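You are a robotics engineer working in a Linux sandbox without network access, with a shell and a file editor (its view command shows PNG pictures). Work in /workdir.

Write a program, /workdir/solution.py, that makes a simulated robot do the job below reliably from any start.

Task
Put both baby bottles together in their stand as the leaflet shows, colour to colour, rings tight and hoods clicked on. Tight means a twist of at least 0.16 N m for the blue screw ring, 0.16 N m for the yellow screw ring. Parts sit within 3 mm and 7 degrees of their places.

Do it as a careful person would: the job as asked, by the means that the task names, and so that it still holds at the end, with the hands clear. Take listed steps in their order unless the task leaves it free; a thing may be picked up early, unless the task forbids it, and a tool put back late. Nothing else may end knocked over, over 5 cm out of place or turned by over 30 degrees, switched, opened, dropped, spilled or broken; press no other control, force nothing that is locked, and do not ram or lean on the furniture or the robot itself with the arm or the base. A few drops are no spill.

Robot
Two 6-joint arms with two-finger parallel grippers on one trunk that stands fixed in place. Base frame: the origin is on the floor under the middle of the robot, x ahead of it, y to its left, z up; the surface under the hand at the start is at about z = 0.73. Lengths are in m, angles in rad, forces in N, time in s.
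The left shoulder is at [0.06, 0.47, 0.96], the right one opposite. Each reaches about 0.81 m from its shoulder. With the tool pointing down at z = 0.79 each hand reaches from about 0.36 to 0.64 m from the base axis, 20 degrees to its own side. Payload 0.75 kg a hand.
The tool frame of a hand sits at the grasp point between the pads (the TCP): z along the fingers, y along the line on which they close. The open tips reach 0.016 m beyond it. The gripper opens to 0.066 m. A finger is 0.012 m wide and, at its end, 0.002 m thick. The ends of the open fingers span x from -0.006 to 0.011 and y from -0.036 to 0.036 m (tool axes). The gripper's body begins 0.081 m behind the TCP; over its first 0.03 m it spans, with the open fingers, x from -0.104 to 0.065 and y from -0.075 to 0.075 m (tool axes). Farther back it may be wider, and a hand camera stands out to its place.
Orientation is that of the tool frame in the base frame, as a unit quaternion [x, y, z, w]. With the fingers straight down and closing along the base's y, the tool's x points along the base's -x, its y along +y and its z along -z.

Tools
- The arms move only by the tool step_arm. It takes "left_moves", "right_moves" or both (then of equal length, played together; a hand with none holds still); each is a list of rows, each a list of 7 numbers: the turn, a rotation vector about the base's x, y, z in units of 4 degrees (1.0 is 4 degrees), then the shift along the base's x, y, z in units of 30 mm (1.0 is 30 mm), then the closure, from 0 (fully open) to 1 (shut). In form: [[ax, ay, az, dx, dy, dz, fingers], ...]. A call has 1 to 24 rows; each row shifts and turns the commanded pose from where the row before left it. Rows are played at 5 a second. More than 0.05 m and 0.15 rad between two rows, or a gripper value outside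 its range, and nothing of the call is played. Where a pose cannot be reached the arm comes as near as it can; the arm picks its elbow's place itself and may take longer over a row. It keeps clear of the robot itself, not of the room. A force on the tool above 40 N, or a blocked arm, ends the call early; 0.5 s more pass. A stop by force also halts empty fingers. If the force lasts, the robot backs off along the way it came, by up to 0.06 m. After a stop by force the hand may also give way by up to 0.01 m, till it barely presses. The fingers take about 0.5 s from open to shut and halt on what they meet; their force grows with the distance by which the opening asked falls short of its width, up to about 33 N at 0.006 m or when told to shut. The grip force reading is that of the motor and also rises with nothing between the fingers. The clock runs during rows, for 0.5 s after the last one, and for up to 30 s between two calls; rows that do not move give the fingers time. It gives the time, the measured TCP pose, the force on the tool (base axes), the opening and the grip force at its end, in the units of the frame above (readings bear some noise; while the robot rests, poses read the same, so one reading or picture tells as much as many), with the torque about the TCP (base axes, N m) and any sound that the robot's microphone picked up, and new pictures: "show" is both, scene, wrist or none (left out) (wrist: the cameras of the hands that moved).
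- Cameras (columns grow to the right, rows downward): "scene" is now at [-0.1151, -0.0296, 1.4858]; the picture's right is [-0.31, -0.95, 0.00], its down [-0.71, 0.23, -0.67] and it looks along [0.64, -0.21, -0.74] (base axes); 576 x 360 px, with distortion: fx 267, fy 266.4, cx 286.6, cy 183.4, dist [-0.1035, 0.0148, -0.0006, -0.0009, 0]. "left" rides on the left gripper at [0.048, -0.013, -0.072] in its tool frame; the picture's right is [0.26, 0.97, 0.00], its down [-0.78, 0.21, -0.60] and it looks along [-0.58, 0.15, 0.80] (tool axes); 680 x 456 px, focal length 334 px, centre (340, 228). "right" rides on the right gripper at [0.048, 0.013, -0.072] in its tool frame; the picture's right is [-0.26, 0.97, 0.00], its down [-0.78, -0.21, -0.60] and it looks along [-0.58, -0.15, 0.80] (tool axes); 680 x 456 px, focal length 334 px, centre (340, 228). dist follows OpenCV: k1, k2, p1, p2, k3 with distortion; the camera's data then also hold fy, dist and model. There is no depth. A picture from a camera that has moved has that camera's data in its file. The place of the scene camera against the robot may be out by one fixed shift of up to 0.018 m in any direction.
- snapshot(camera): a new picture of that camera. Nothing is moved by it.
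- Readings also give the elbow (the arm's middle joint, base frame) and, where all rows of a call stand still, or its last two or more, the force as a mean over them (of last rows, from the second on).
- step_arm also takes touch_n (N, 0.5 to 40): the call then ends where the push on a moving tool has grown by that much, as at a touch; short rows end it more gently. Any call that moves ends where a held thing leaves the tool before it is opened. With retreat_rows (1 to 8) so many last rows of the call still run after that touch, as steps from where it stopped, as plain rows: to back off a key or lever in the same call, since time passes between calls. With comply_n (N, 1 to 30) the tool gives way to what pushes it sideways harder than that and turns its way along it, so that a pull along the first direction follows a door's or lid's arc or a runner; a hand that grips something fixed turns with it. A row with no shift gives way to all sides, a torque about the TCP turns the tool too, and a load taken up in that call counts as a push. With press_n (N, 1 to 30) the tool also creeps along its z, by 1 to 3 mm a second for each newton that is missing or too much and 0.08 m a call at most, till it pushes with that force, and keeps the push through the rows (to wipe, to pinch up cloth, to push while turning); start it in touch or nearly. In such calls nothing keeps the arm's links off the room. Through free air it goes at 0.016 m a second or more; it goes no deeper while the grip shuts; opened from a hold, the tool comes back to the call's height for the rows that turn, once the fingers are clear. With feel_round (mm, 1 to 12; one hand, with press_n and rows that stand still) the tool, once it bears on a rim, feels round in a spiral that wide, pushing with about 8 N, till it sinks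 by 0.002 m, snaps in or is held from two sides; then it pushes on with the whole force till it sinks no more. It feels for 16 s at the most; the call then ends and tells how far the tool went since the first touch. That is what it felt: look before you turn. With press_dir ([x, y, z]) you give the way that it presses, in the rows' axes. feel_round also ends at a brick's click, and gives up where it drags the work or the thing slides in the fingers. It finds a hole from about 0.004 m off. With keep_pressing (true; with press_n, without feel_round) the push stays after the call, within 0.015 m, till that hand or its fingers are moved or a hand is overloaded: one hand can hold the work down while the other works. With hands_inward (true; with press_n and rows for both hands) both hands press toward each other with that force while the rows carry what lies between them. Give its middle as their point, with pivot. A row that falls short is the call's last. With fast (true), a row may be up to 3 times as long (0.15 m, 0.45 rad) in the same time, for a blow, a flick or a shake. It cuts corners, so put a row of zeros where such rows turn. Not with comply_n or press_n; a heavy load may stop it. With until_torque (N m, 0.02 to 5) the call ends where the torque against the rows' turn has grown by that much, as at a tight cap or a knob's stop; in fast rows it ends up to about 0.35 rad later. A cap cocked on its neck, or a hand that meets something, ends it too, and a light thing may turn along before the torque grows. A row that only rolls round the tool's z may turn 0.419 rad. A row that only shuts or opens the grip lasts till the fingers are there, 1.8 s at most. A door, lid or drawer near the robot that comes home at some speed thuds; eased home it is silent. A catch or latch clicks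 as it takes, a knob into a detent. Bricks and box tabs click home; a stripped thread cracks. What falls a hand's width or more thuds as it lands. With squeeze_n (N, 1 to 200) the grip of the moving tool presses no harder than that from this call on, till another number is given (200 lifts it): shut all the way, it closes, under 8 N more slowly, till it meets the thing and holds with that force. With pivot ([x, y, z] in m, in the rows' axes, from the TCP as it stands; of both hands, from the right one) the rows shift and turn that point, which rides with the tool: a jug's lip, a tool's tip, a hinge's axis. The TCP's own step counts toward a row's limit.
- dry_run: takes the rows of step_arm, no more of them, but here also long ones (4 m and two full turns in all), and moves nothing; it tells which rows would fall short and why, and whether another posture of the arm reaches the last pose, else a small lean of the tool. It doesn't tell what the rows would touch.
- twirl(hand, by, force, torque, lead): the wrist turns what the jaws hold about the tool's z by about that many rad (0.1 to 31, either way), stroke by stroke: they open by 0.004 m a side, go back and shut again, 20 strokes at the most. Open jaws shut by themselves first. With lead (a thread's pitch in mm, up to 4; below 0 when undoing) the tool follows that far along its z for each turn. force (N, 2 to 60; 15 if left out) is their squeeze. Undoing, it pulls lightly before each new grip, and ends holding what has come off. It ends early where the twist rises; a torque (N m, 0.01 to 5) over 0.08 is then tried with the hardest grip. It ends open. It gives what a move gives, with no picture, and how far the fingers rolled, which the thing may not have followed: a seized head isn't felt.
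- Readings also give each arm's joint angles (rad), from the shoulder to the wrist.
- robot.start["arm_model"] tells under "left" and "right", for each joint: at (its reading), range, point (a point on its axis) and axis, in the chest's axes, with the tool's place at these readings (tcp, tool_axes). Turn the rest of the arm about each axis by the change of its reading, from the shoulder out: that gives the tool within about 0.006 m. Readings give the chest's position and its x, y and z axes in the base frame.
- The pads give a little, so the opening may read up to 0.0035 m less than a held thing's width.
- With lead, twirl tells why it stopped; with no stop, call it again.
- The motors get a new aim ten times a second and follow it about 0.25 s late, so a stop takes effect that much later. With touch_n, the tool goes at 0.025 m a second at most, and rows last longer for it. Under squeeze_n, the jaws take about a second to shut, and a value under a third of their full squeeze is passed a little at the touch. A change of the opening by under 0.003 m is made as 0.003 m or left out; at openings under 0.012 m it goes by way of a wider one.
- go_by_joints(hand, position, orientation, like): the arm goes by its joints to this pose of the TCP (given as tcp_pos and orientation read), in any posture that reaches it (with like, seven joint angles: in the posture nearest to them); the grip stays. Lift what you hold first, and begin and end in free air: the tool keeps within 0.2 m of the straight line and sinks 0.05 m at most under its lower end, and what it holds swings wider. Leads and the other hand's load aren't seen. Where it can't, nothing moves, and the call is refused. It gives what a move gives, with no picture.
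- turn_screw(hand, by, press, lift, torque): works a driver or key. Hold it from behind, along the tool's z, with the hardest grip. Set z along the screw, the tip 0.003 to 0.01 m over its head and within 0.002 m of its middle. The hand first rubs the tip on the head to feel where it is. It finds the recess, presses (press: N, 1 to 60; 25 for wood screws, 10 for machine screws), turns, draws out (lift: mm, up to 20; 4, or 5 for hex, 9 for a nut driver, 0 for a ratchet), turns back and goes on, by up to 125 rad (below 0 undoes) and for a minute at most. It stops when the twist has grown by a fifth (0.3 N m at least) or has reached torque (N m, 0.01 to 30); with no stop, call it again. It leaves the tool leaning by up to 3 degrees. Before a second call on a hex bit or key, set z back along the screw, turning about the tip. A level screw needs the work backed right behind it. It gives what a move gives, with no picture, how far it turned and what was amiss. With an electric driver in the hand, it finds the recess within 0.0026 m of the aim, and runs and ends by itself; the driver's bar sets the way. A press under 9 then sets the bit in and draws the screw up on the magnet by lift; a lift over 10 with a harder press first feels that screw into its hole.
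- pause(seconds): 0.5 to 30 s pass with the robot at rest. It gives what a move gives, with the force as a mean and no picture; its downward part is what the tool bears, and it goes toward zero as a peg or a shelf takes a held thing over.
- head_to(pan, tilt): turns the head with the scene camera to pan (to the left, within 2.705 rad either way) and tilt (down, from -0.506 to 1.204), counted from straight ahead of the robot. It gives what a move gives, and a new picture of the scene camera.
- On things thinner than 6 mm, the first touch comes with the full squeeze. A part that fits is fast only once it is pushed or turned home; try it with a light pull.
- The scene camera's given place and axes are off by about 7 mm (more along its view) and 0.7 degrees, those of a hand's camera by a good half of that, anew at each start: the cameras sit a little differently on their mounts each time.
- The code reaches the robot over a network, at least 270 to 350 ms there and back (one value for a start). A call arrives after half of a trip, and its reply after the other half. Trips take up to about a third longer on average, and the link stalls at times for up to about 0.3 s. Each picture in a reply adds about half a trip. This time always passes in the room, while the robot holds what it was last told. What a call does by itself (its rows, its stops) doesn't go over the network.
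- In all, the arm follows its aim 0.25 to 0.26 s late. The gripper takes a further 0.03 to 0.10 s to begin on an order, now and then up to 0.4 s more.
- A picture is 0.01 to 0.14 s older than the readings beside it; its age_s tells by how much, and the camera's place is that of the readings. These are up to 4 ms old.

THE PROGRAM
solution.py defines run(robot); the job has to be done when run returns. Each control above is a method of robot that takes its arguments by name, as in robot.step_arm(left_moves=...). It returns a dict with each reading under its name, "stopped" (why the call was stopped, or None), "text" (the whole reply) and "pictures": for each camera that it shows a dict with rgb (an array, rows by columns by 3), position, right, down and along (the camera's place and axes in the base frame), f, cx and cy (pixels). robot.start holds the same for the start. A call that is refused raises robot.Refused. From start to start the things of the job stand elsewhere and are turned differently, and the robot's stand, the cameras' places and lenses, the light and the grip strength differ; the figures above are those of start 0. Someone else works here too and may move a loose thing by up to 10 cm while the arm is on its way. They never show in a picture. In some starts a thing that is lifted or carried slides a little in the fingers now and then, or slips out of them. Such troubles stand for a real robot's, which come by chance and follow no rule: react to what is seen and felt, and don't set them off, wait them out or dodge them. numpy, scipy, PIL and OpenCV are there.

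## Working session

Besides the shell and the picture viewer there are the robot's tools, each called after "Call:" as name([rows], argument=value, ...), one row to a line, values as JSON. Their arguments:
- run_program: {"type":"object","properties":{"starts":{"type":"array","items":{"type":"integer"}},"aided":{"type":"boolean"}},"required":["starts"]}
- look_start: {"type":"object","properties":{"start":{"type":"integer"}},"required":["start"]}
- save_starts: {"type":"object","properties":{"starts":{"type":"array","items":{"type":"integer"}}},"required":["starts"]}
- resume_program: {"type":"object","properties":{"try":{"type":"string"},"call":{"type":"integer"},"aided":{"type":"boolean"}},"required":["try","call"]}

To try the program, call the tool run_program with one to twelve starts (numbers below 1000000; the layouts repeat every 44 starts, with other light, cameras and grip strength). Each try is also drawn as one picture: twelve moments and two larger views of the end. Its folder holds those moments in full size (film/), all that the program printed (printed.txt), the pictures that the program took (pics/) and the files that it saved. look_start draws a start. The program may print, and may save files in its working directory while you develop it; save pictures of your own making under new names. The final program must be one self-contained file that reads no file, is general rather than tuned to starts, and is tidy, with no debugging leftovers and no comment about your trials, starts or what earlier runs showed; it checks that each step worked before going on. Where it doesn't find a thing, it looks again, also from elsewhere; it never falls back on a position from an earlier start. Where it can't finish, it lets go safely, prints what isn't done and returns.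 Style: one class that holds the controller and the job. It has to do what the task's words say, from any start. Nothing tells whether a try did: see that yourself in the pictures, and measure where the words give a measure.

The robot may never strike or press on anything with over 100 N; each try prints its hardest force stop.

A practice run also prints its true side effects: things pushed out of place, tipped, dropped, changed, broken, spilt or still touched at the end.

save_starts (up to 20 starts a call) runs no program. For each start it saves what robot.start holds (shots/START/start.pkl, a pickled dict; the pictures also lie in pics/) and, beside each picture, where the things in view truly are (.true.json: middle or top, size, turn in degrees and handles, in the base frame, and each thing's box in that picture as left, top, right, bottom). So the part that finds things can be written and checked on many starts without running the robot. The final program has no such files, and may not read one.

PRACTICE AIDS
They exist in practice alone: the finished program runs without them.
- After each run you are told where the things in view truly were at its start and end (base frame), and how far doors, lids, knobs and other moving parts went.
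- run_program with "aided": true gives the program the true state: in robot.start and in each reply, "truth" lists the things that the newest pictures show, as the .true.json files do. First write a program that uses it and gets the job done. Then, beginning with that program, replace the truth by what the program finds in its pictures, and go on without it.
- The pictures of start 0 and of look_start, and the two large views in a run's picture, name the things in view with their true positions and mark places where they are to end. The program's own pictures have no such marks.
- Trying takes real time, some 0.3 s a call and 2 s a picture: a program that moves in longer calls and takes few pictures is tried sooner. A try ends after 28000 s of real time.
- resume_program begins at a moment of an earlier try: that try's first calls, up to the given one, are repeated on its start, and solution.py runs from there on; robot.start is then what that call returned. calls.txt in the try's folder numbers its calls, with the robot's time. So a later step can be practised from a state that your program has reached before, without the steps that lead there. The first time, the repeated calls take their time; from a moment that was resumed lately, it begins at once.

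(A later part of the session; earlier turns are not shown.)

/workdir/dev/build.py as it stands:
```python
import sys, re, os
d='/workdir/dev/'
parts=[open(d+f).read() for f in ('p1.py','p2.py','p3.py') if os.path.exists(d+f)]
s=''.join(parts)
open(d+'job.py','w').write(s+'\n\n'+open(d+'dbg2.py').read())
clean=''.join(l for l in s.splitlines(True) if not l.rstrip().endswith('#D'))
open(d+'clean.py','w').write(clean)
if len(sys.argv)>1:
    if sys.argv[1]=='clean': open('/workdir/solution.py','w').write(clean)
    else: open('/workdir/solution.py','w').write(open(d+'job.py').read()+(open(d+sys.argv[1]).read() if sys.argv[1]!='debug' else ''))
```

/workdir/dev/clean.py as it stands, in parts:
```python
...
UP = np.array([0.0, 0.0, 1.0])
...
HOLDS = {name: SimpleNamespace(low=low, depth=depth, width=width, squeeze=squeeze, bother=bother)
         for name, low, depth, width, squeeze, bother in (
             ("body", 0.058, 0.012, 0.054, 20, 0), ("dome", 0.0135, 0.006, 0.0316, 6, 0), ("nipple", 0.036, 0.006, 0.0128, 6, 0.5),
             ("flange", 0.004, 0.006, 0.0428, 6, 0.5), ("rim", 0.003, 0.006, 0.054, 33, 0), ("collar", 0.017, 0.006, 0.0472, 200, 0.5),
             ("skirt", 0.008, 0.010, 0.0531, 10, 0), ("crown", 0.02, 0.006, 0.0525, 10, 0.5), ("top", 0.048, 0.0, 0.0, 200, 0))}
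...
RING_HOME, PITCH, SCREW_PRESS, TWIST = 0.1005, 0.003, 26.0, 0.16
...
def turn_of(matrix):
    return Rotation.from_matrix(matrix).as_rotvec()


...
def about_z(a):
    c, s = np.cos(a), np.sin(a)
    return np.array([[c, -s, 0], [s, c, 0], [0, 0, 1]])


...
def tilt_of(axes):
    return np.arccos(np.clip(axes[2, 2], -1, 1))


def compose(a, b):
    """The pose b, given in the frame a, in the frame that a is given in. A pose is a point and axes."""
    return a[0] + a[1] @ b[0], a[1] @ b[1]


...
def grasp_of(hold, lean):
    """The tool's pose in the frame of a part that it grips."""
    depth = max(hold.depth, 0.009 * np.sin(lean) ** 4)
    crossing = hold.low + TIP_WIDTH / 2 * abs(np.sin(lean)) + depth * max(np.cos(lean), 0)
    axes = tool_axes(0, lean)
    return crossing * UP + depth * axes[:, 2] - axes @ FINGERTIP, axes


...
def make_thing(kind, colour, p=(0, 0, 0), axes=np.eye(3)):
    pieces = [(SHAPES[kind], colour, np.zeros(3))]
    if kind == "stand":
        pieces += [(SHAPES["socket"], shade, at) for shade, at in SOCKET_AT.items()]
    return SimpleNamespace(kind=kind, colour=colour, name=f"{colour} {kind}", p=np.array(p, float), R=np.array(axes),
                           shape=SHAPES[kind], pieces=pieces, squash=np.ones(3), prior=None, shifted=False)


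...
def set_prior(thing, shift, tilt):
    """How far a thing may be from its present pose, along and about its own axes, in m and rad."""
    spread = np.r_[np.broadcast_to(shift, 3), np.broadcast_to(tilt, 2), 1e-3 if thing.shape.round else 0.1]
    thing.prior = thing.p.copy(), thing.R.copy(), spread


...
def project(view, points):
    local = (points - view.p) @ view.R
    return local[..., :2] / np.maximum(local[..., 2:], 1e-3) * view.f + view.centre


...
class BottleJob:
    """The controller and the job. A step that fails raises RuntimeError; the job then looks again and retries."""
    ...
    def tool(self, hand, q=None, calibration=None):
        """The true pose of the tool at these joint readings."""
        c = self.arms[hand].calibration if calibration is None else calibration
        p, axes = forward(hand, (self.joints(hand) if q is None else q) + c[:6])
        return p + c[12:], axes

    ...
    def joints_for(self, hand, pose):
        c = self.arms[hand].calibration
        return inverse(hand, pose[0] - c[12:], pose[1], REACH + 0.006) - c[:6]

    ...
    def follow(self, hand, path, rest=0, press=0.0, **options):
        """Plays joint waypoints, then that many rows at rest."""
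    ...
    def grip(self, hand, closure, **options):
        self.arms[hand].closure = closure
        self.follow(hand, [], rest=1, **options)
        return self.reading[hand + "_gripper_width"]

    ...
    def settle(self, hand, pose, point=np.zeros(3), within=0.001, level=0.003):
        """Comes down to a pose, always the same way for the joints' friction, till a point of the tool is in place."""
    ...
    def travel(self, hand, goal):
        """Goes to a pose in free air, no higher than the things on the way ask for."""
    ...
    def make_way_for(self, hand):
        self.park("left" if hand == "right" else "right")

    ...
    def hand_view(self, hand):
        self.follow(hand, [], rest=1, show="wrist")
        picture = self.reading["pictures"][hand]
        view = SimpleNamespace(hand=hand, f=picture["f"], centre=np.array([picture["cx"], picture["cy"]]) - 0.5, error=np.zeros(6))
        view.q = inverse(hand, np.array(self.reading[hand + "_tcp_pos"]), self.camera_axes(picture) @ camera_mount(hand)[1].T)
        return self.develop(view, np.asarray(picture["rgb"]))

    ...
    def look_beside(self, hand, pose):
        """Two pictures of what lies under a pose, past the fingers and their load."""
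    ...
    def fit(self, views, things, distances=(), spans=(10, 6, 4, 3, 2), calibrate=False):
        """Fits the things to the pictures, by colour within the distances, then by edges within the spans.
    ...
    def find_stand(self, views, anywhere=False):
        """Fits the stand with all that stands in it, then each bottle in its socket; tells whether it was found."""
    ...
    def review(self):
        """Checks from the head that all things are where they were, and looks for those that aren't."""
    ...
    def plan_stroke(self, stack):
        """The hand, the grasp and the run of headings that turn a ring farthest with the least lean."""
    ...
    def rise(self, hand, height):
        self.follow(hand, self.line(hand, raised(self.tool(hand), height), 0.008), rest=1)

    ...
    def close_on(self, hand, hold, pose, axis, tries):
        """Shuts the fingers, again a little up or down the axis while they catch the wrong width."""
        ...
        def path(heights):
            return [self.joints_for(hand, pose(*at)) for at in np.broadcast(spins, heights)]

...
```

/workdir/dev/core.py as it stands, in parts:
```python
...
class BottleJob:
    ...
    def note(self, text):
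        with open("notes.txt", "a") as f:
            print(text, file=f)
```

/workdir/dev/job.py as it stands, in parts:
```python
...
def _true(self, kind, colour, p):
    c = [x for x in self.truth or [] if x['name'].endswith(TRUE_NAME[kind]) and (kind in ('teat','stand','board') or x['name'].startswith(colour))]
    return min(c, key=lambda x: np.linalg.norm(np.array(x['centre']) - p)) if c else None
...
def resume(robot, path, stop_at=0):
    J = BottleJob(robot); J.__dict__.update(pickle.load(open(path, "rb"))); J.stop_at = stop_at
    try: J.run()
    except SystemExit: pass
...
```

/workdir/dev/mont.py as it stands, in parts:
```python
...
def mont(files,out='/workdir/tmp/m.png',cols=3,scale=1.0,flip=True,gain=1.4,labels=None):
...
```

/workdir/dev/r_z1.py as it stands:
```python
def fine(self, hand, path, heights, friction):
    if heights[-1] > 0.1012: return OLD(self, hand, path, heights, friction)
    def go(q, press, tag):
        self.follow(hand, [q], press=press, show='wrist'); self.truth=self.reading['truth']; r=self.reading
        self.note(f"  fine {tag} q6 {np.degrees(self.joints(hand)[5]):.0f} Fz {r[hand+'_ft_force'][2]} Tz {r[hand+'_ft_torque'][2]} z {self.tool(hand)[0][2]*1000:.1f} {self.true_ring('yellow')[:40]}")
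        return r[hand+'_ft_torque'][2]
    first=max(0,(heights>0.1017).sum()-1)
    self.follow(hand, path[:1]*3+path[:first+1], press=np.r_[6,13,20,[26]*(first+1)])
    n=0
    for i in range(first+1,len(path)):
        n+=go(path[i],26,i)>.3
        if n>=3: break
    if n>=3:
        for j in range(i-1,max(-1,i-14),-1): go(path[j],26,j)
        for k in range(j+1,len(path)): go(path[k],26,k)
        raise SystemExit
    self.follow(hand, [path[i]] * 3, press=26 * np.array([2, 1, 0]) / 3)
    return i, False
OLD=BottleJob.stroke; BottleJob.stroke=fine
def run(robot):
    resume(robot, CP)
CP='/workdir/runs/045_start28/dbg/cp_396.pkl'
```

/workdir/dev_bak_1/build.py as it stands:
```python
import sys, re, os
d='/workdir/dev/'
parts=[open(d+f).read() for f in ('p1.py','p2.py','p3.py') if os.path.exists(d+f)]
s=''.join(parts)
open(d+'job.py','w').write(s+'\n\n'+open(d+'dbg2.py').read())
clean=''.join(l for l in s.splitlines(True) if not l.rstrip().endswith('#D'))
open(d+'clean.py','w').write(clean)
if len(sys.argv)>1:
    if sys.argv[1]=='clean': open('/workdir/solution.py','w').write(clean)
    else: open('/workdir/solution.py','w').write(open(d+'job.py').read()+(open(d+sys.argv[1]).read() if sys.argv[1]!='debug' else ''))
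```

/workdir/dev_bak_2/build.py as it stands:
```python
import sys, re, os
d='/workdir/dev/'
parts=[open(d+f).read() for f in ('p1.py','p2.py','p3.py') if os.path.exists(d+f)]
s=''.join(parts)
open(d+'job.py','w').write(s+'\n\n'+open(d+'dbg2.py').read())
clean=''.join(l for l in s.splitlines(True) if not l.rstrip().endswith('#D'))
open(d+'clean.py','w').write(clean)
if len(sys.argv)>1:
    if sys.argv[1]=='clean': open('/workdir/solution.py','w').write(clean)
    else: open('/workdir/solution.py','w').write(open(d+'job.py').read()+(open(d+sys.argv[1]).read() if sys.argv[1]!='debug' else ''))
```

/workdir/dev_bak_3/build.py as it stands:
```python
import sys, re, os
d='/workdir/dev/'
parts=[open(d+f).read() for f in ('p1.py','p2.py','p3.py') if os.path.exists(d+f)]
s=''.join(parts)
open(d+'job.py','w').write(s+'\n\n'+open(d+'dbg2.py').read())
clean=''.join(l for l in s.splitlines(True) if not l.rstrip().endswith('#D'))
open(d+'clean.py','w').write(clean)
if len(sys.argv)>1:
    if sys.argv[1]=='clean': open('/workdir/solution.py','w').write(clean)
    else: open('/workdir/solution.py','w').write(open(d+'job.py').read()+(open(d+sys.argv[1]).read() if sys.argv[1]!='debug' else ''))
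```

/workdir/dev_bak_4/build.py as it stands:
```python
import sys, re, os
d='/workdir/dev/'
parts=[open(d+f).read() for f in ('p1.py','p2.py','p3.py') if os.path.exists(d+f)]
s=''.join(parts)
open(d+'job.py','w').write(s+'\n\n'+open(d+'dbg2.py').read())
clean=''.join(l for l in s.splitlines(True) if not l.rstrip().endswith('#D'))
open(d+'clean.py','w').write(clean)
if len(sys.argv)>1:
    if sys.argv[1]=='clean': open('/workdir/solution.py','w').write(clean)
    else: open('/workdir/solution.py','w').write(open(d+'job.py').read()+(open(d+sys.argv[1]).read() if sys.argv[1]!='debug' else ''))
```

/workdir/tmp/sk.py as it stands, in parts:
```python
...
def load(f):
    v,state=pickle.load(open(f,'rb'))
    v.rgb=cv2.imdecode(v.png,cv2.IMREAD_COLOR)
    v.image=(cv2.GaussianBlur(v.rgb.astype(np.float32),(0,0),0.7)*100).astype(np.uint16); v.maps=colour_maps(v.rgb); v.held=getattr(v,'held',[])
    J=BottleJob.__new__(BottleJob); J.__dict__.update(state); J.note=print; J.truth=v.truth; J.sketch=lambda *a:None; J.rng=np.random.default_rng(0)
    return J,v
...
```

```bash
cd /workdir; cat tmp/sk.py; ls runs/045_start28/dbg | sed -n 30,75p | tr '\n' ' '
```

```text
import sys; sys.path.insert(0,'dev')
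from job import *
from mont import mont
import glob
def load(f):
    v,state=pickle.load(open(f,'rb'))
    v.rgb=cv2.imdecode(v.png,cv2.IMREAD_COLOR)
    v.image=(cv2.GaussianBlur(v.rgb.astype(np.float32),(0,0),0.7)*100).astype(np.uint16); v.maps=colour_maps(v.rgb); v.held=getattr(v,'held',[])
    J=BottleJob.__new__(BottleJob); J.__dict__.update(state); J.note=print; J.truth=v.truth; J.sketch=lambda *a:None; J.rng=np.random.default_rng(0)
    return J,v
def draw(v,things,s=1,gain=1.3,only=None):
    im=np.clip(cv2.resize(v.rgb[...,::-1],None,fx=s,fy=s,interpolation=cv2.INTER_CUBIC)*gain,0,255).astype(np.uint8)
    for t in only or things:
        l=outline(v,t,things)
        for p,k in zip((l.pixels+.5)*s-.5,l.edge): cv2.circle(im,tuple(np.round(p*8).astype(int)),8,[(0,0,255),(0,255,0),(255,0,255)][k],-1,shift=3)
    return im
def files(run,calls):
    return [f for f in sorted(glob.glob(f'runs/{run}/dbg/0*.pkl')) if int(f.split('/')[-1][:4]) in calls]
if __name__=='__main__':
    fs=files(sys.argv[1],eval(sys.argv[2])); ims=[]
    for f in fs:
        J,v=load(f); ims.append(draw(v,J.things))
    cols=int(sys.argv[3]) if len(sys.argv)>3 else 2
    mont(ims,cols=cols,scale=float(sys.argv[4]) if len(sys.argv)>4 else 1.0,gain=1.0,labels=[f.split('/')[-1] for f in fs])
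0157_near.pkl 0166_held.pkl 0168_held.pkl 0168_stand.pkl 0170_held.pkl 0170_stand.pkl 0173_held.pkl 0173_stand.pkl 0177_held.pkl 0177_stand.pkl 0180_held.pkl 0184_seat.pkl 0184_stand.pkl 0189_near.pkl 0199_held.pkl 0201_held.pkl 0201_stand.pkl 0203_held.pkl 0203_stand.pkl 0206_held.pkl 0206_stand.pkl 0209_held.pkl 0209_stand.pkl 0212_held.pkl 0216_seat.pkl 0216_stand.pkl 0220_near.pkl 0229_held.pkl 0232_held.pkl 0232_stand.pkl 0234_held.pkl 0234_stand.pkl 0238_held.pkl 0238_stand.pkl 0243_held.pkl 0243_stand.pkl 0246_held.pkl 0250_seat.pkl 0250_stand.pkl 0256_stand.pkl 0258_stand.pkl 0265_stand.pkl 0274_stand.pkl 0284_stand.pkl 0296_stand.pkl 0305_stand.pkl 
```

```bash
cd /workdir; cat > tmp/ecc.py <<'E'
import sys,re; sys.path.insert(0,'tmp')
from sk import *
ims=[]
for r in sys.argv[1:]:
    marks=[(int(m[2]),m[1]) for m in re.finditer(r'== (.*?)  call (\d+)',open(r+'/notes.txt').read())]+[(9999,'')]
    for (a,name),(b,_) in zip(marks,marks[1:]):
        if not name.startswith('tighten'): continue
        col=name.split()[2]; out=[]; prev=None; tot=0
        for f in sorted(glob.glob(r+'/dbg/0*_stand.pkl')):
            n=int(f.split('/')[-1][:4])
            if not a<n<=b: continue
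            J,v=load(f); T=v.truth or []
            g=lambda s:[x for x in T if x['name']==s]
            R,B=g(col+' screw ring'),g(col+' baby bottle')
            if not(R and B) or not v.hand: continue
            R,B=R[0],B[0]; rel=(R['yaw']-B['yaw'])%360
            if prev is not None: tot+=((prev-rel+20)%360)-20
            prev=rel
            st=J.stacks[col]; h=.107-min(tot,760)/120e3
            ring=make_thing('ring',col,st.p+h*UP); teat=make_thing('teat','tan',st.p+.1058*UP); J.things=[ring,teat]
            set_prior(ring,[.002,.002,.002],.002); s1,=J.fit([v],[ring],spans=(8,5,3,2))
            teat.p=ring.p+(.1058-h)*UP; set_prior(teat,[.002,.002,.0001],.002); s2,=J.fit([v],[teat],spans=(5,3,2))
            d=(teat.p-ring.p)[:2]*1000
            out.append(f'{tot:.0f}:({d[0]:.1f},{d[1]:.1f})')
            last=(v,ring,teat)
        print(r[5:],col[:4],' '.join(out))
        v,ring,teat=last; c=project(v,ring.p+.022*UP).astype(int); 
        im=cv2.getRectSubPix(v.rgb[...,::-1].copy(),(170,170),(float(c[0]),float(c[1])-10)); ims.append((np.clip(cv2.resize(im,None,fx=2,fy=2,interpolation=cv2.INTER_CUBIC)*1.4,0,255).astype(np.uint8),f'{r[5:]} {col} {tot:.0f}'))
mont([i for i,_ in ims],cols=4,scale=1,gain=1.0,labels=[l for _,l in ims])
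E
python3 tmp/ecc.py runs/045_* runs/037_* | cut -c1-260
```

```text
045_start21 blue 0:(-0.0,-0.3) 0:(0.2,-0.4) 0:(0.1,-0.1) 152:(0.2,-0.0) 304:(-0.2,0.4) 458:(-0.2,0.5) 611:(-0.1,0.5) 765:(-0.3,0.4) 837:(0.1,0.5)
045_start21 yell 0:(0.2,0.4) 0:(0.5,0.3) 0:(0.2,0.1) 202:(0.1,0.4) 404:(-0.1,-0.3) 602:(-0.4,-0.6) 803:(0.1,0.7) 868:(0.6,0.1)
045_start28 blue 0:(0.4,-0.4) 0:(-1.0,0.5) 0:(0.2,-0.3) 93:(0.2,-0.2) 184:(0.6,-0.1) 275:(0.5,-0.2) 366:(0.4,-0.6) 456:(0.3,-0.7) 546:(-0.1,-0.6) 638:(-0.1,-0.6) 730:(-0.2,-0.7) 745:(-0.2,-0.6)
045_start28 yell 0:(-0.4,-0.3) 0:(0.1,-0.0) 0:(-0.0,-0.3) 199:(-0.6,0.2) 397:(-0.7,0.1) 596:(-0.6,0.0) 713:(-0.4,-0.2)
045_start38 blue 0:(0.6,-0.2) 0:(-0.4,1.0) 0:(0.3,-0.1) 60:(0.5,0.3) 120:(0.4,-0.3) 181:(0.6,-0.5) 242:(0.5,-0.8) 299:(0.4,-0.9) 363:(0.2,-1.1) 425:(0.2,-0.9) 486:(0.1,-1.2) 547:(-0.9,-0.4) 610:(-0.8,-0.2) 674:(0.6,-0.4) 738:(-0.8,-0.3) 802:(-0.4,0.2) 862:(-0.
045_start38 yell 0:(-0.2,-0.8) 0:(-0.4,-0.7) 0:(-0.1,-0.5) 196:(-0.1,-0.3) 395:(0.3,0.3) 595:(0.3,0.2) 716:(0.3,-0.0)
045_start9 blue 0:(0.0,-0.3) 0:(0.9,0.1) 0:(1.0,0.2) 106:(0.2,0.9) 214:(0.2,0.9) 325:(0.3,0.7) 433:(0.2,0.9) 540:(0.1,0.8) 646:(0.3,0.3) 724:(0.4,0.6)
045_start9 yell 0:(0.4,-0.4) 0:(-0.7,0.4) 0:(0.5,-0.3) -2:(-1.0,-1.3) -2:(0.5,-0.4) -2:(-0.8,-0.2) -2:(-1.0,0.2) -2:(-0.7,0.1) 104:(0.2,-0.6) 212:(-0.2,-0.6) 319:(-0.4,-0.4) 428:(0.1,-0.4) 534:(0.5,0.5) 641:(-0.7,0.0) 750:(0.7,0.2) 823:(0.7,-0.2) 823:(0.2,-0.8
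037_start0 blue 0:(0.0,0.3) 0:(-0.6,0.2) 0:(-0.8,0.2) 197:(-0.7,0.6) 396:(-0.6,0.4) 595:(-0.2,0.5) 793:(-0.1,0.2) 861:(0.4,0.6)
037_start0 yell 0:(0.3,-0.8) 0:(0.3,-0.6) 0:(0.2,-0.9) 199:(0.0,-0.6) 400:(-0.3,-0.4) 599:(-0.4,-0.4) 800:(0.1,0.2) 868:(0.8,-0.3)
037_start20 blue 0:(-0.1,0.4) 0:(-0.2,0.3) 0:(-0.3,0.5) 153:(-0.3,0.5) 306:(-0.5,0.5) 458:(-0.6,0.4) 612:(0.1,-0.6) 766:(0.7,0.0) 838:(0.5,-0.4)
037_start20 yell 0:(0.0,0.2) 0:(-0.2,0.1) 0:(-0.3,0.4) 199:(-0.8,0.8) 398:(0.2,1.2) 597:(-1.2,0.1) 795:(-1.0,0.2) 863:(-0.7,0.3)
037_start41 blue 0:(0.6,0.7) 0:(0.3,0.5) 0:(0.2,0.6) 199:(-0.6,-0.2) 398:(0.3,0.6) 598:(-0.6,-0.4) 794:(-0.9,-0.5) 859:(-0.8,-0.5)
037_start41 yell 0:(-0.5,0.0) 0:(-0.2,0.1) 0:(-0.5,0.3) 200:(-1.0,-0.0) 400:(-0.4,0.3) 601:(-0.7,0.4) 799:(-0.8,-0.3) 860:(-0.8,-0.6)
037_start7 blue 0:(0.6,0.2) 0:(0.7,0.1) 0:(0.6,0.2) 137:(0.1,-0.8) 273:(0.3,-0.8) 411:(0.7,0.7) 547:(-0.4,-0.3) 684:(-0.9,0.0) 820:(-0.8,-0.5) 867:(-0.7,0.0)
037_start7 yell 0:(0.1,-0.3) 0:(0.2,-0.1) 0:(0.1,-0.3) 199:(-0.9,-0.3) 398:(-1.2,-0.2) 597:(0.2,0.9) 795:(-0.9,-0.4) 866:(-0.9,-0.5) 866:(-0.7,-0.4) 866:(-0.4,-0.3) 866:(-1.1,0.0) 867:(-0.6,0.1)
```

View /workdir/tmp/m.png

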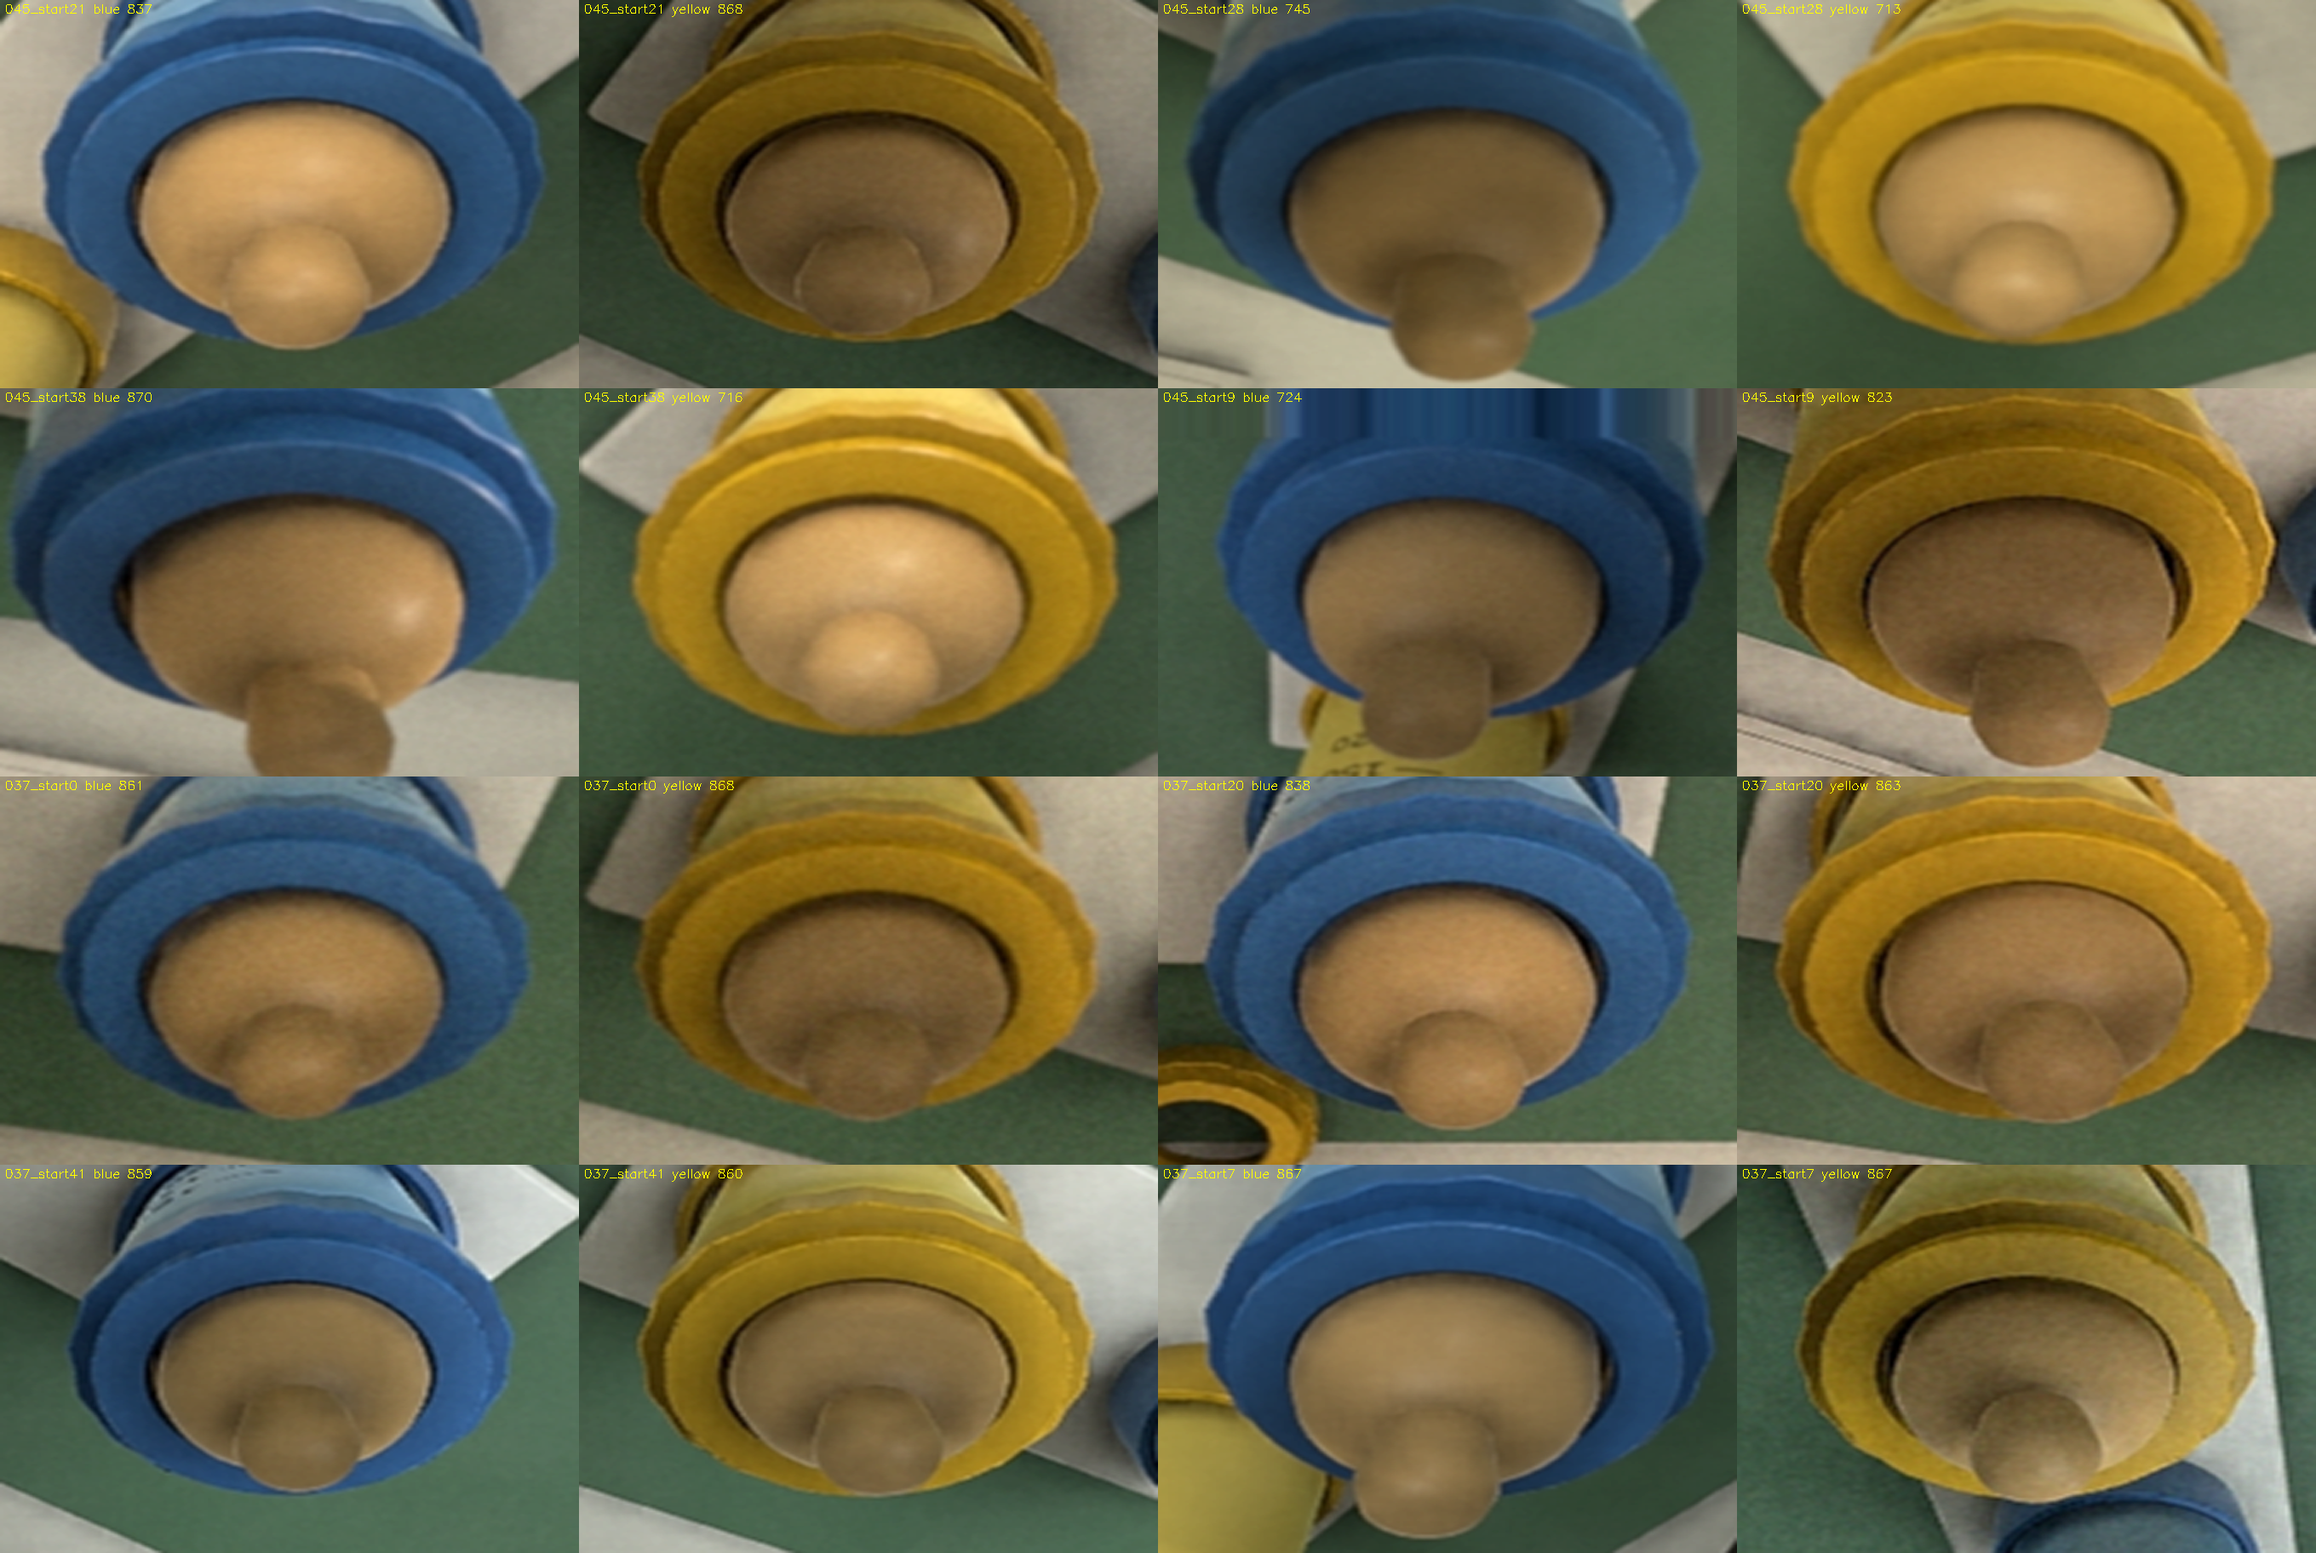

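```bash
cd /workdir; cat dev/r_z1.py | tail -3; cat > dev/r_k.py <<'E'
def passes(self, hand, path, heights, friction):
    self.n=getattr(self,'n',0)+1
    if self.n<=3: return OLD(self, hand, path, heights, friction)
    if self.n==4: return OLD(self, hand, path[:12], heights[:12]+.001, friction)[0], False
    def rel():
        self.follow(hand, [], rest=1, show='wrist'); self.truth=self.reading['truth']
        a,b=_true(self,'ring',COL,0),_true(self,'bottle',COL,0)
        r=(a['yaw']-b['yaw'])%360
        self.tot=getattr(self,'tot',680); self.tot+=((REL0-r-self.tot+180)%360)-180 if not hasattr(self,'guess') else ((REL0-r-self.guess+180)%360)-180+self.guess-self.tot
        return self.tot
    def run_(idx,step,press,limit):
        out=[]; n=0
        for k in range(0,len(idx),step):
            self.follow(hand,[path[i] for i in idx[k:k+step]],press=press); T=self.reading[hand+'_ft_torque'][2]; out.append(int(round(abs(T)*100))); i=idx[k:k+step][-1]
            n=n+1 if abs(T)>limit else 0
            if n>=2: break
        return i,out
    self.follow(hand,path[:1]*4,press=[6,13,20,26]); i=0; self.note(f'start {rel()}')
    for step,press in PLAN:
        self.guess=780
        i,out=run_(list(range(i+1,len(path))),step,press,.27); self.note(f'fwd step {step} P{press} -> {rel():.0f}  {out}')
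        self.guess=720
        i,out=run_(list(range(i-1,-1,-1)),4,28,9); self.note(f'      back -> {rel():.0f}  {out}')
    raise SystemExit
OLD=BottleJob.stroke; BottleJob.stroke=passes
def run(robot):
    resume(robot, CP)
CP='/workdir/runs/045_start28/dbg/cp_396.pkl'; COL='yellow'; REL0=250; PLAN=[(3,26),(1,26)]*10
E
python3 dev/build.py r_k.py
```

```text
def run(robot):
    resume(robot, CP)
CP='/workdir/runs/045_start28/dbg/cp_396.pkl'
```

Call:
resume_program(try="045_start28", call=396, aided=true)

```text
start 28: the program ran to its end; ended at 1322 s after 175 calls; force stops 0; side effects: yellow ring is still touched; picture: runs/053_start28/film.png
truly, at the start (base frame, m): blue baby bottle middle [0.569, -0.078, 0.796], turned -90.0 degrees; bottle teat middle [0.355, -0.289, 0.764], turned -146.0 degrees; yellow baby bottle middle [0.527, -0.262, 0.796], turned -79.0 degrees; bottle teat middle [0.54, 0.027, 0.764], turned 41.0 degrees; blue screw ring middle [0.349, -0.18, 0.75], turned -97.0 degrees; blue bottle hood middle [0.334, -0.072, 0.764], turned -134.0 degrees; yellow screw ring middle [0.323, 0.158, 0.75], turned -160.0 degrees; yellow bottle hood middle [0.502, -0.36, 0.76], turned 83.0 degrees; bottle stand middle [0.45, -0.065, 0.759], turned -90.0 degrees; green draining board middle [0.42, -0.065, 0.735], turned -90.0 degrees
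truly, at the end (base frame, m): blue baby bottle middle [0.453, -0.011, 0.804], turned -109.0 degrees; bottle teat middle [0.454, -0.122, 0.878], turned -91.0 degrees; yellow baby bottle middle [0.454, -0.121, 0.804], turned -24.0 degrees; bottle teat middle [0.453, -0.012, 0.878], turned -36.0 degrees; blue screw ring middle [0.453, -0.011, 0.859], turned -98.0 degrees; blue bottle hood middle [0.334, -0.072, 0.764], turned -134.0 degrees; yellow screw ring middle [0.454, -0.121, 0.859], turned -144.0 degrees; yellow bottle hood middle [0.502, -0.361, 0.76], turned 83.0 degrees; bottle stand middle [0.452, -0.067, 0.759], turned -90.0 degrees; green draining board middle [0.42, -0.065, 0.735], turned -90.0 degrees; bottle leaflet middle [0.731, -0.159, 0.863], turned -85.0 degrees
```

```bash
cd /workdir; grep -E "^start|fwd|back|!" runs/053_start28/notes.txt | cut -c1-250
```

```text
start 682.0
fwd step 3 P26 -> 713  [9, 38, 39]
      back -> 705  [39, 42, 15]
fwd step 1 P26 -> 712  [32, 31]
      back -> 711  [37]
fwd step 3 P26 -> 713  [30, 32]
      back -> 713  [36, 37]
fwd step 1 P26 -> 732  [16, 15, 34, 36]
      back -> 732  [40]
fwd step 3 P26 -> 732  [35, 35]
      back -> 731  [38, 39]
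fwd step 1 P26 -> 732  [39, 37]
      back -> 732  [36]
fwd step 3 P26 -> 732  [35, 38]
      back -> 731  [39, 37]
fwd step 1 P26 -> 732  [34, 36]
      back -> 732  [30]
fwd step 3 P26 -> 732  [36, 32]
      back -> 730  [42, 16]
fwd step 1 P26 -> 732  [34, 36]
      back -> 729  [18]
fwd step 3 P26 -> 732  [39, 37]
      back -> 731  [41, 42]
fwd step 1 P26 -> 732  [35, 35]
      back -> 731  [40]
fwd step 3 P26 -> 732  [43, 36]
      back -> 732  [37, 41]
fwd step 1 P26 -> 732  [39, 36]
      back -> 730  [17]
fwd step 3 P26 -> 732  [30, 35]
      back -> 731  [39, 36]
fwd step 1 P26 -> 732  [43, 37]
      back -> 731  [42]
fwd step 3 P26 -> 732  [36, 34]
      back -> 716  [17, 16]
fwd step 1 P26 -> 732  [16, 11, 31, 36]
      back -> 732  [40]
fwd step 3 P26 -> 732  [37, 36]
      back -> 730  [37, 15]
fwd step 1 P26 -> 732  [42, 36]
      back -> 730  [17]
```

```bash
cd /workdir; cat > dev/r_m.py <<'E'
def run(robot):
    J = BottleJob(robot); J.__dict__.update(pickle.load(open(CP, "rb")))
    J.review(); stack=J.stacks[COL]; hand,grasp,spins=J.plan_stroke(stack); lean=np.pi-tilt_of(grasp[1])
    S=SimpleNamespace(tot=0.0,foot=stack.p)
    pose=lambda s,h,g=grasp:compose((S.foot+h*UP,about_z(s)),g)
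    H=lambda a:np.maximum(RING_HOME,.107-np.asarray(a)/120e3)
    def look(guess):
        v=J.hand_view(hand); J.find_stand([v]); S.foot=stack.p
        a,b=_true(J,'ring',COL,0),_true(J,'bottle',COL,0); t=_true(J,'teat','tan',stack.p+.13*UP)
        S.tot=guess+((REL0-(a['yaw']-b['yaw'])-guess+180)%360)-180
        stack.pieces[-1]=(*stack.pieces[-1][:2],float(H(S.tot))*UP)
        ring=make_thing('ring',COL,stack.p+H(S.tot)*UP); teat=make_thing('teat','tan',stack.p+.1058*UP); keep=J.things; J.things=[ring,teat]
        set_prior(ring,[.002,.002,.002],.002); J.fit([v],[ring],spans=(8,5,3,2))
        teat.p=ring.p+(.1058-H(S.tot))*UP; set_prior(teat,[.002,.002,.0001],.002); J.fit([v],[teat],spans=(5,3,2)); J.things=keep
        return f"{S.tot:.0f} teat {(t['yaw']-b['yaw'])%360:.0f} ecc {np.round((teat.p-ring.p)[:2]*1000,1)}"
    def above(s,h):
        T=J.tool(hand); now=turn_of(T[1]@grasp[1].T)[2]; now=np.clip(now,spins[-1],spins[0])
        J.follow(hand,[J.joints_for(hand,pose(x,h)) for x in np.linspace(now,s,2+int(abs(s-now)/.135))])
    def stroke(ss,fine,press=26):
        h=H(S.tot); above(ss[0],h+.024); J.settle(hand,pose(ss[0],h),within=.0012,level=.0016); J.close_on(hand,HOLDS['collar'],pose(ss[0],h),UP,3)
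        path=[J.joints_for(hand,pose(s,H(S.tot+np.degrees(ss[0]-s))-.0015)) for s in ss]
        J.follow(hand,path[:1]*4,press=press*np.arange(1,5)/4); out=[]; n=0
        for k in range(1,len(path),fine or 30):
            i=min(k+(fine or 30),len(path))-1
            J.follow(hand,path[k:i+1],press=press); T=J.reading[hand+'_ft_torque'][2]; out.append(int(round(T*100)))
            n=n+1 if T>.28 else 0
            if n>=2: break
        J.follow(hand,[path[i]]*3,press=press*np.array([2,1,0])/3); J.grip(hand,0.0); J.rise(hand,.02); above(spins[0],h+.024)
        J.note(f"@ stroke {look(S.tot+np.degrees(ss[0]-ss[i])*.7)} {out} {'CAUGHT' if n>=2 else ''}"); return n>=2
    def twiddle():
        g=grasp_of(HOLDS['nipple'],lean); s=spins[0]
        J.settle(hand,pose(s,.1058,g),within=.001); w=J.grip(hand,1.0,squeeze_n=6)
        J.follow(hand,[J.joints_for(hand,pose(s-d,.1058,g)) for d in (.1,.2,.3)],rest=1); J.grip(hand,0.0); above(spins[0],H(S.tot)+.024)
        J.note(f"@    twiddle {w} {look(S.tot)}")
    J.make_way_for(hand); J.find_stand(J.look_beside(hand,pose(np.median(spins),RING_HOME+.06))); S.foot=stack.p
    J.travel(hand,pose(spins[0],.157)); above(spins[0],.131); J.note('@ '+look(0))
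    while S.tot<500: stroke(spins,0,20)
    for k in range(N):
        if stroke(spins,2):
            if S.tot<850: twiddle()
            else: stroke(spins[::-1],0,28)
CP='/workdir/runs/045_start28/dbg/cp_396.pkl'; COL='yellow'; REL0=250; N=16
E
python3 dev/build.py r_m.py
```

```text
(no output)
```

Call:
resume_program(try="045_start28", call=396, aided=true)

```text
start 28: the program ran to its end; ended at 1805 s after 354 calls; force stops 0; side effects: none; picture: runs/054_start28/film.png
truly, at the start (base frame, m): blue baby bottle middle [0.569, -0.078, 0.796], turned -90.0 degrees; bottle teat middle [0.355, -0.289, 0.764], turned -146.0 degrees; yellow baby bottle middle [0.527, -0.262, 0.796], turned -79.0 degrees; bottle teat middle [0.54, 0.027, 0.764], turned 41.0 degrees; blue screw ring middle [0.349, -0.18, 0.75], turned -97.0 degrees; blue bottle hood middle [0.334, -0.072, 0.764], turned -134.0 degrees; yellow screw ring middle [0.323, 0.158, 0.75], turned -160.0 degrees; yellow bottle hood middle [0.502, -0.36, 0.76], turned 83.0 degrees; bottle stand middle [0.45, -0.065, 0.759], turned -90.0 degrees; green draining board middle [0.42, -0.065, 0.735], turned -90.0 degrees
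truly, at the end (base frame, m): blue baby bottle middle [0.451, -0.013, 0.804], turned -110.0 degrees; bottle teat middle [0.448, -0.125, 0.878], turned -177.0 degrees; yellow baby bottle middle [0.449, -0.125, 0.804], turned 43.0 degrees; bottle teat middle [0.451, -0.014, 0.878], turned -37.0 degrees; blue screw ring middle [0.451, -0.013, 0.859], turned -99.0 degrees; blue bottle hood middle [0.334, -0.072, 0.764], turned -134.0 degrees; yellow screw ring middle [0.449, -0.125, 0.859], turned -73.0 degrees; yellow bottle hood middle [0.502, -0.361, 0.76], turned 83.0 degrees; bottle stand middle [0.449, -0.069, 0.759], turned -91.0 degrees; green draining board middle [0.42, -0.065, 0.735], turned -90.0 degrees; bottle leaflet middle [0.731, -0.159, 0.863], turned -85.0 degrees
```

```bash
cd /workdir; grep -E "^@|!" runs/054_start28/notes.txt | cut -c1-250
```

```text
@ 0 teat 293 ecc [-0.1 -0.4]
@ stroke 199 teat 292 ecc [-0.7  0.2] [14] 
@ stroke 398 teat 292 ecc [-0.5 -0. ] [14] 
@ stroke 596 teat 293 ecc [-0.8  0.2] [14] 
@ stroke 728 teat 293 ecc [-1.   0.8] [14, 11, 13, 11, 12, 15, 14, 36, 13, 40, 43] CAUGHT
@    twiddle 0.0108 729 teat 290 ecc [-1.  -0.2]
@ stroke 729 teat 290 ecc [-1.3  0.4] [36, 36] CAUGHT
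@    twiddle 0.011 729 teat 281 ecc [-0.9 -0.7]
@ stroke 729 teat 281 ecc [-1.1 -0.4] [37, 35] CAUGHT
@    twiddle 0.0114 729 teat 268 ecc [-0.3  0.3]
@ stroke 729 teat 269 ecc [-0.6 -0.5] [37, 30] CAUGHT
@    twiddle 0.011 729 teat 256 ecc [-0.7 -0.8]
@ stroke 729 teat 256 ecc [-1. -0.] [32, 30] CAUGHT
@    twiddle 0.0118 728 teat 245 ecc [-0.9 -0.4]
@ stroke 727 teat 246 ecc [-0.8 -0. ] [32, 34] CAUGHT
@    twiddle 0.0119 728 teat 236 ecc [-1.  -0.6]
@ stroke 727 teat 237 ecc [-1.1 -0.4] [34, 35] CAUGHT
@    twiddle 0.0109 728 teat 226 ecc [-1.2 -0.1]
@ stroke 727 teat 226 ecc [-1.   0.4] [36, 31] CAUGHT
@    twiddle 0.0114 728 teat 216 ecc [-1.4 -0.1]
@ stroke 727 teat 216 ecc [-0.6  0.4] [37, 34] CAUGHT
@    twiddle 0.0115 727 teat 204 ecc [-1.1 -0.2]
@ stroke 727 teat 204 ecc [-1.   0.4] [37, 36] CAUGHT
@    twiddle 0.0119 727 teat 192 ecc [-0.1 -0.6]
@ stroke 726 teat 192 ecc [-0.8  0.1] [40, 30] CAUGHT
@    twiddle 0.0106 726 teat 187 ecc [-1.1 -0.5]
@ stroke 726 teat 188 ecc [-0.9  0.1] [29, 32] CAUGHT
@    twiddle 0.012 726 teat 180 ecc [-0.9 -0.3]
@ stroke 726 teat 180 ecc [-0.9  0.4] [35, 34] CAUGHT
@    twiddle 0.0108 726 teat 177 ecc [-0.9  0. ]
@ stroke 726 teat 176 ecc [-0.6  0.3] [36, 35] CAUGHT
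@    twiddle 0.0115 727 teat 163 ecc [-1.1 -0.3]
@ stroke 727 teat 163 ecc [-1.1  0.4] [37, 34] CAUGHT
@    twiddle 0.0109 725 teat 150 ecc [-1.2 -0.2]
@ stroke 725 teat 150 ecc [-1.2  0.7] [38, 31] CAUGHT
@    twiddle 0.011 726 teat 140 ecc [-1.1 -0.2]
```

```bash
cd /workdir; python3 - <<'E'
s=open('dev/r_m.py').read()
s=s[:s.index("    for k in range(N):")]+'''
    ss=np.median(spins)+np.arange(18,-19,-1)*.135
    def tot(guess):
        J.follow(hand,[],rest=1,show='wrist'); J.truth=J.reading['truth']
        a,b=_true(J,'ring',COL,0),_true(J,'bottle',COL,0)
        S.tot=guess+((REL0-(a['yaw']-b['yaw'])-guess+180)%360)-180; return S.tot
    h=H(S.tot); above(spins[0],h+.024); J.follow(hand,[J.joints_for(hand,pose(x,h+.024)) for x in ss[5::-1]])
    J.settle(hand,pose(ss[0],h),within=.0012,level=.0016); J.close_on(hand,HOLDS['collar'],pose(ss[0],h),UP,3)
    path=[J.joints_for(hand,pose(s,H(596+np.degrees(ss[0]-s))-.0015)) for s in ss]
    for P,step in PLAN:
        J.follow(hand,path[:1]*2,press=P); out=[]; n=0; t0=S.tot
        first=int((690-t0)/7.7); J.follow(hand,path[1:first+1],press=P)
        for k in range(first+1,len(path),step):
            i=min(k+step,len(path))-1; p=P if t0+7.7*i<800 else max(P,24)
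            J.follow(hand,path[k:i+1],press=p); T=J.reading[hand+'_ft_torque'][2]; out.append(int(round(T*100)))
            n=n+1 if T>max(.18,.05+.009*p) else 0
            if n>=2: break
        J.note(f"@ P{P} step {step} from {t0:.0f} to {tot(780):.0f} (hand {t0+7.73*i:.0f}) {out}")
        for tries in range(5):
            J.follow(hand,[path[i]]*2+path[i::-1],press=np.r_[20,26,[28]*(i+1)]); a=S.tot; J.note(f"@      back {tot(700):.0f} (hand {a-7.73*i:.0f}) F {J.reading[hand+'_ft_force']} z {J.tool(hand)[0][2]*1000:.1f}")
            if S.tot<630: break
            J.follow(hand,path[:1]*3,press=[18,8,0]); J.grip(hand,0.0); i=int((S.tot-596)/7.7)
            J.rise(hand,.02); J.follow(hand,[J.joints_for(hand,pose(x,h+.024)) for x in ss[:i+1]]); hh=H(S.tot)
            J.settle(hand,pose(ss[i],hh),within=.0012,level=.0016); J.close_on(hand,HOLDS['collar'],pose(ss[i],hh),UP,3); J.follow(hand,[path[i]]*2,press=[7,14])
CP='/workdir/runs/045_start28/dbg/cp_396.pkl'; COL='yellow'; REL0=250; PLAN=[(12,3),(18,3),(24,3),(18,6)]*4
'''
open('dev/r_n.py','w').write(s)
E
python3 dev/build.py r_n.py
```

```text
(no output)
```

Call:
resume_program(try="045_start28", call=396, aided=true)

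```text
start 28: the program crashed; ended at 1180 s after 68 calls; force stops 1, the hardest at 40 N; side effects: yellow ring is still touched; picture: runs/055_start28/film.png
truly, at the start (base frame, m): blue baby bottle middle [0.569, -0.078, 0.796], turned -90.0 degrees; bottle teat middle [0.355, -0.289, 0.764], turned -146.0 degrees; yellow baby bottle middle [0.527, -0.262, 0.796], turned -79.0 degrees; bottle teat middle [0.54, 0.027, 0.764], turned 41.0 degrees; blue screw ring middle [0.349, -0.18, 0.75], turned -97.0 degrees; blue bottle hood middle [0.334, -0.072, 0.764], turned -134.0 degrees; yellow screw ring middle [0.323, 0.158, 0.75], turned -160.0 degrees; yellow bottle hood middle [0.502, -0.36, 0.76], turned 83.0 degrees; bottle stand middle [0.45, -0.065, 0.759], turned -90.0 degrees; green draining board middle [0.42, -0.065, 0.735], turned -90.0 degrees
truly, at the end (base frame, m): blue baby bottle middle [0.452, -0.011, 0.804], turned -109.0 degrees; bottle teat middle [0.452, -0.123, 0.878], turned -141.0 degrees; yellow baby bottle middle [0.451, -0.122, 0.804], turned -73.0 degrees; bottle teat middle [0.452, -0.011, 0.878], turned -36.0 degrees; blue screw ring middle [0.452, -0.011, 0.859], turned -98.0 degrees; blue bottle hood middle [0.334, -0.072, 0.764], turned -134.0 degrees; yellow screw ring middle [0.452, -0.122, 0.859], turned 101.0 degrees; yellow bottle hood middle [0.502, -0.36, 0.76], turned 83.0 degrees; bottle stand middle [0.451, -0.066, 0.759], turned -90.0 degrees; green draining board middle [0.42, -0.065, 0.735], turned -90.0 degrees; bottle leaflet middle [0.731, -0.159, 0.863], turned -85.0 degrees
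Traceback (most recent call last):
  File "solution.py", line 1624, in run
    J.follow(hand,[path[i]]*2+path[i::-1],press=np.r_[20,26,[28]*(i+1)]); a=S.tot; J.note(f"@      back {tot(700):.0f} (hand {a-7.73*i:.0f}) F {J.reading[hand+'_ft_force']} z {J.tool(hand)[0][2]*1000:.1f}")
    ~~~~~~~~^^^^^^^^^^^^^^^^^^^^^^^^^^^^^^^^^^^^^^^^^^^^^^^^^^^^^^^^^^^^
  File "solution.py", line 610, in follow
    raise RuntimeError(f"the {hand} arm stopped short: {self.reading['stopped'] or 'out of reach'}")
RuntimeError: the right arm stopped short: stopped in row 15 (right hand): the force on the tool passed its limit at 40 N (the readings are from after the stop); the commanded pose is now the measured one
```

```bash
cd /workdir; grep -E "^@|!" runs/055_start28/notes.txt | cut -c1-250
```

```text
@ 0 teat 293 ecc [-0.2 -0.3]
@ stroke 199 teat 292 ecc [-0.5  0.2] [13] 
@ stroke 397 teat 293 ecc [-0.5  0.2] [9] 
@ stroke 598 teat 293 ecc [-0.4  0.3] [13] 
@ P12 step 3 from 598 to 859 (hand 876) [14, 14, 13, 16, 16, 17, 21, 26, 35]
   ! t=1179.5 call 464 stopped in row 15 (right hand): the force on the tool passed its limit at 40 N (the readings are from after the stop); the commanded pose is now the measured one []
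```

```bash
cd /workdir; python3 - <<'E'
s=open('dev/r_n.py').read()
s=s.replace("press=np.r_[20,26,[28]*(i+1)])","press=np.r_[20,24,np.where(np.arange(i+1)<10,25,16)])")
s=s.replace("p=P if t0+7.7*i<800 else max(P,24)","p=P if t0+7.7*i<800 else max(P,18)")
s=s.replace("PLAN=[(12,3),(18,3),(24,3),(18,6)]*4","PLAN=[(12,3),(22,3),(8,3),(17,3)]*4")
open('dev/r_n.py','w').write(s)
E
python3 dev/build.py r_n.py
```

```text
(no output)
```

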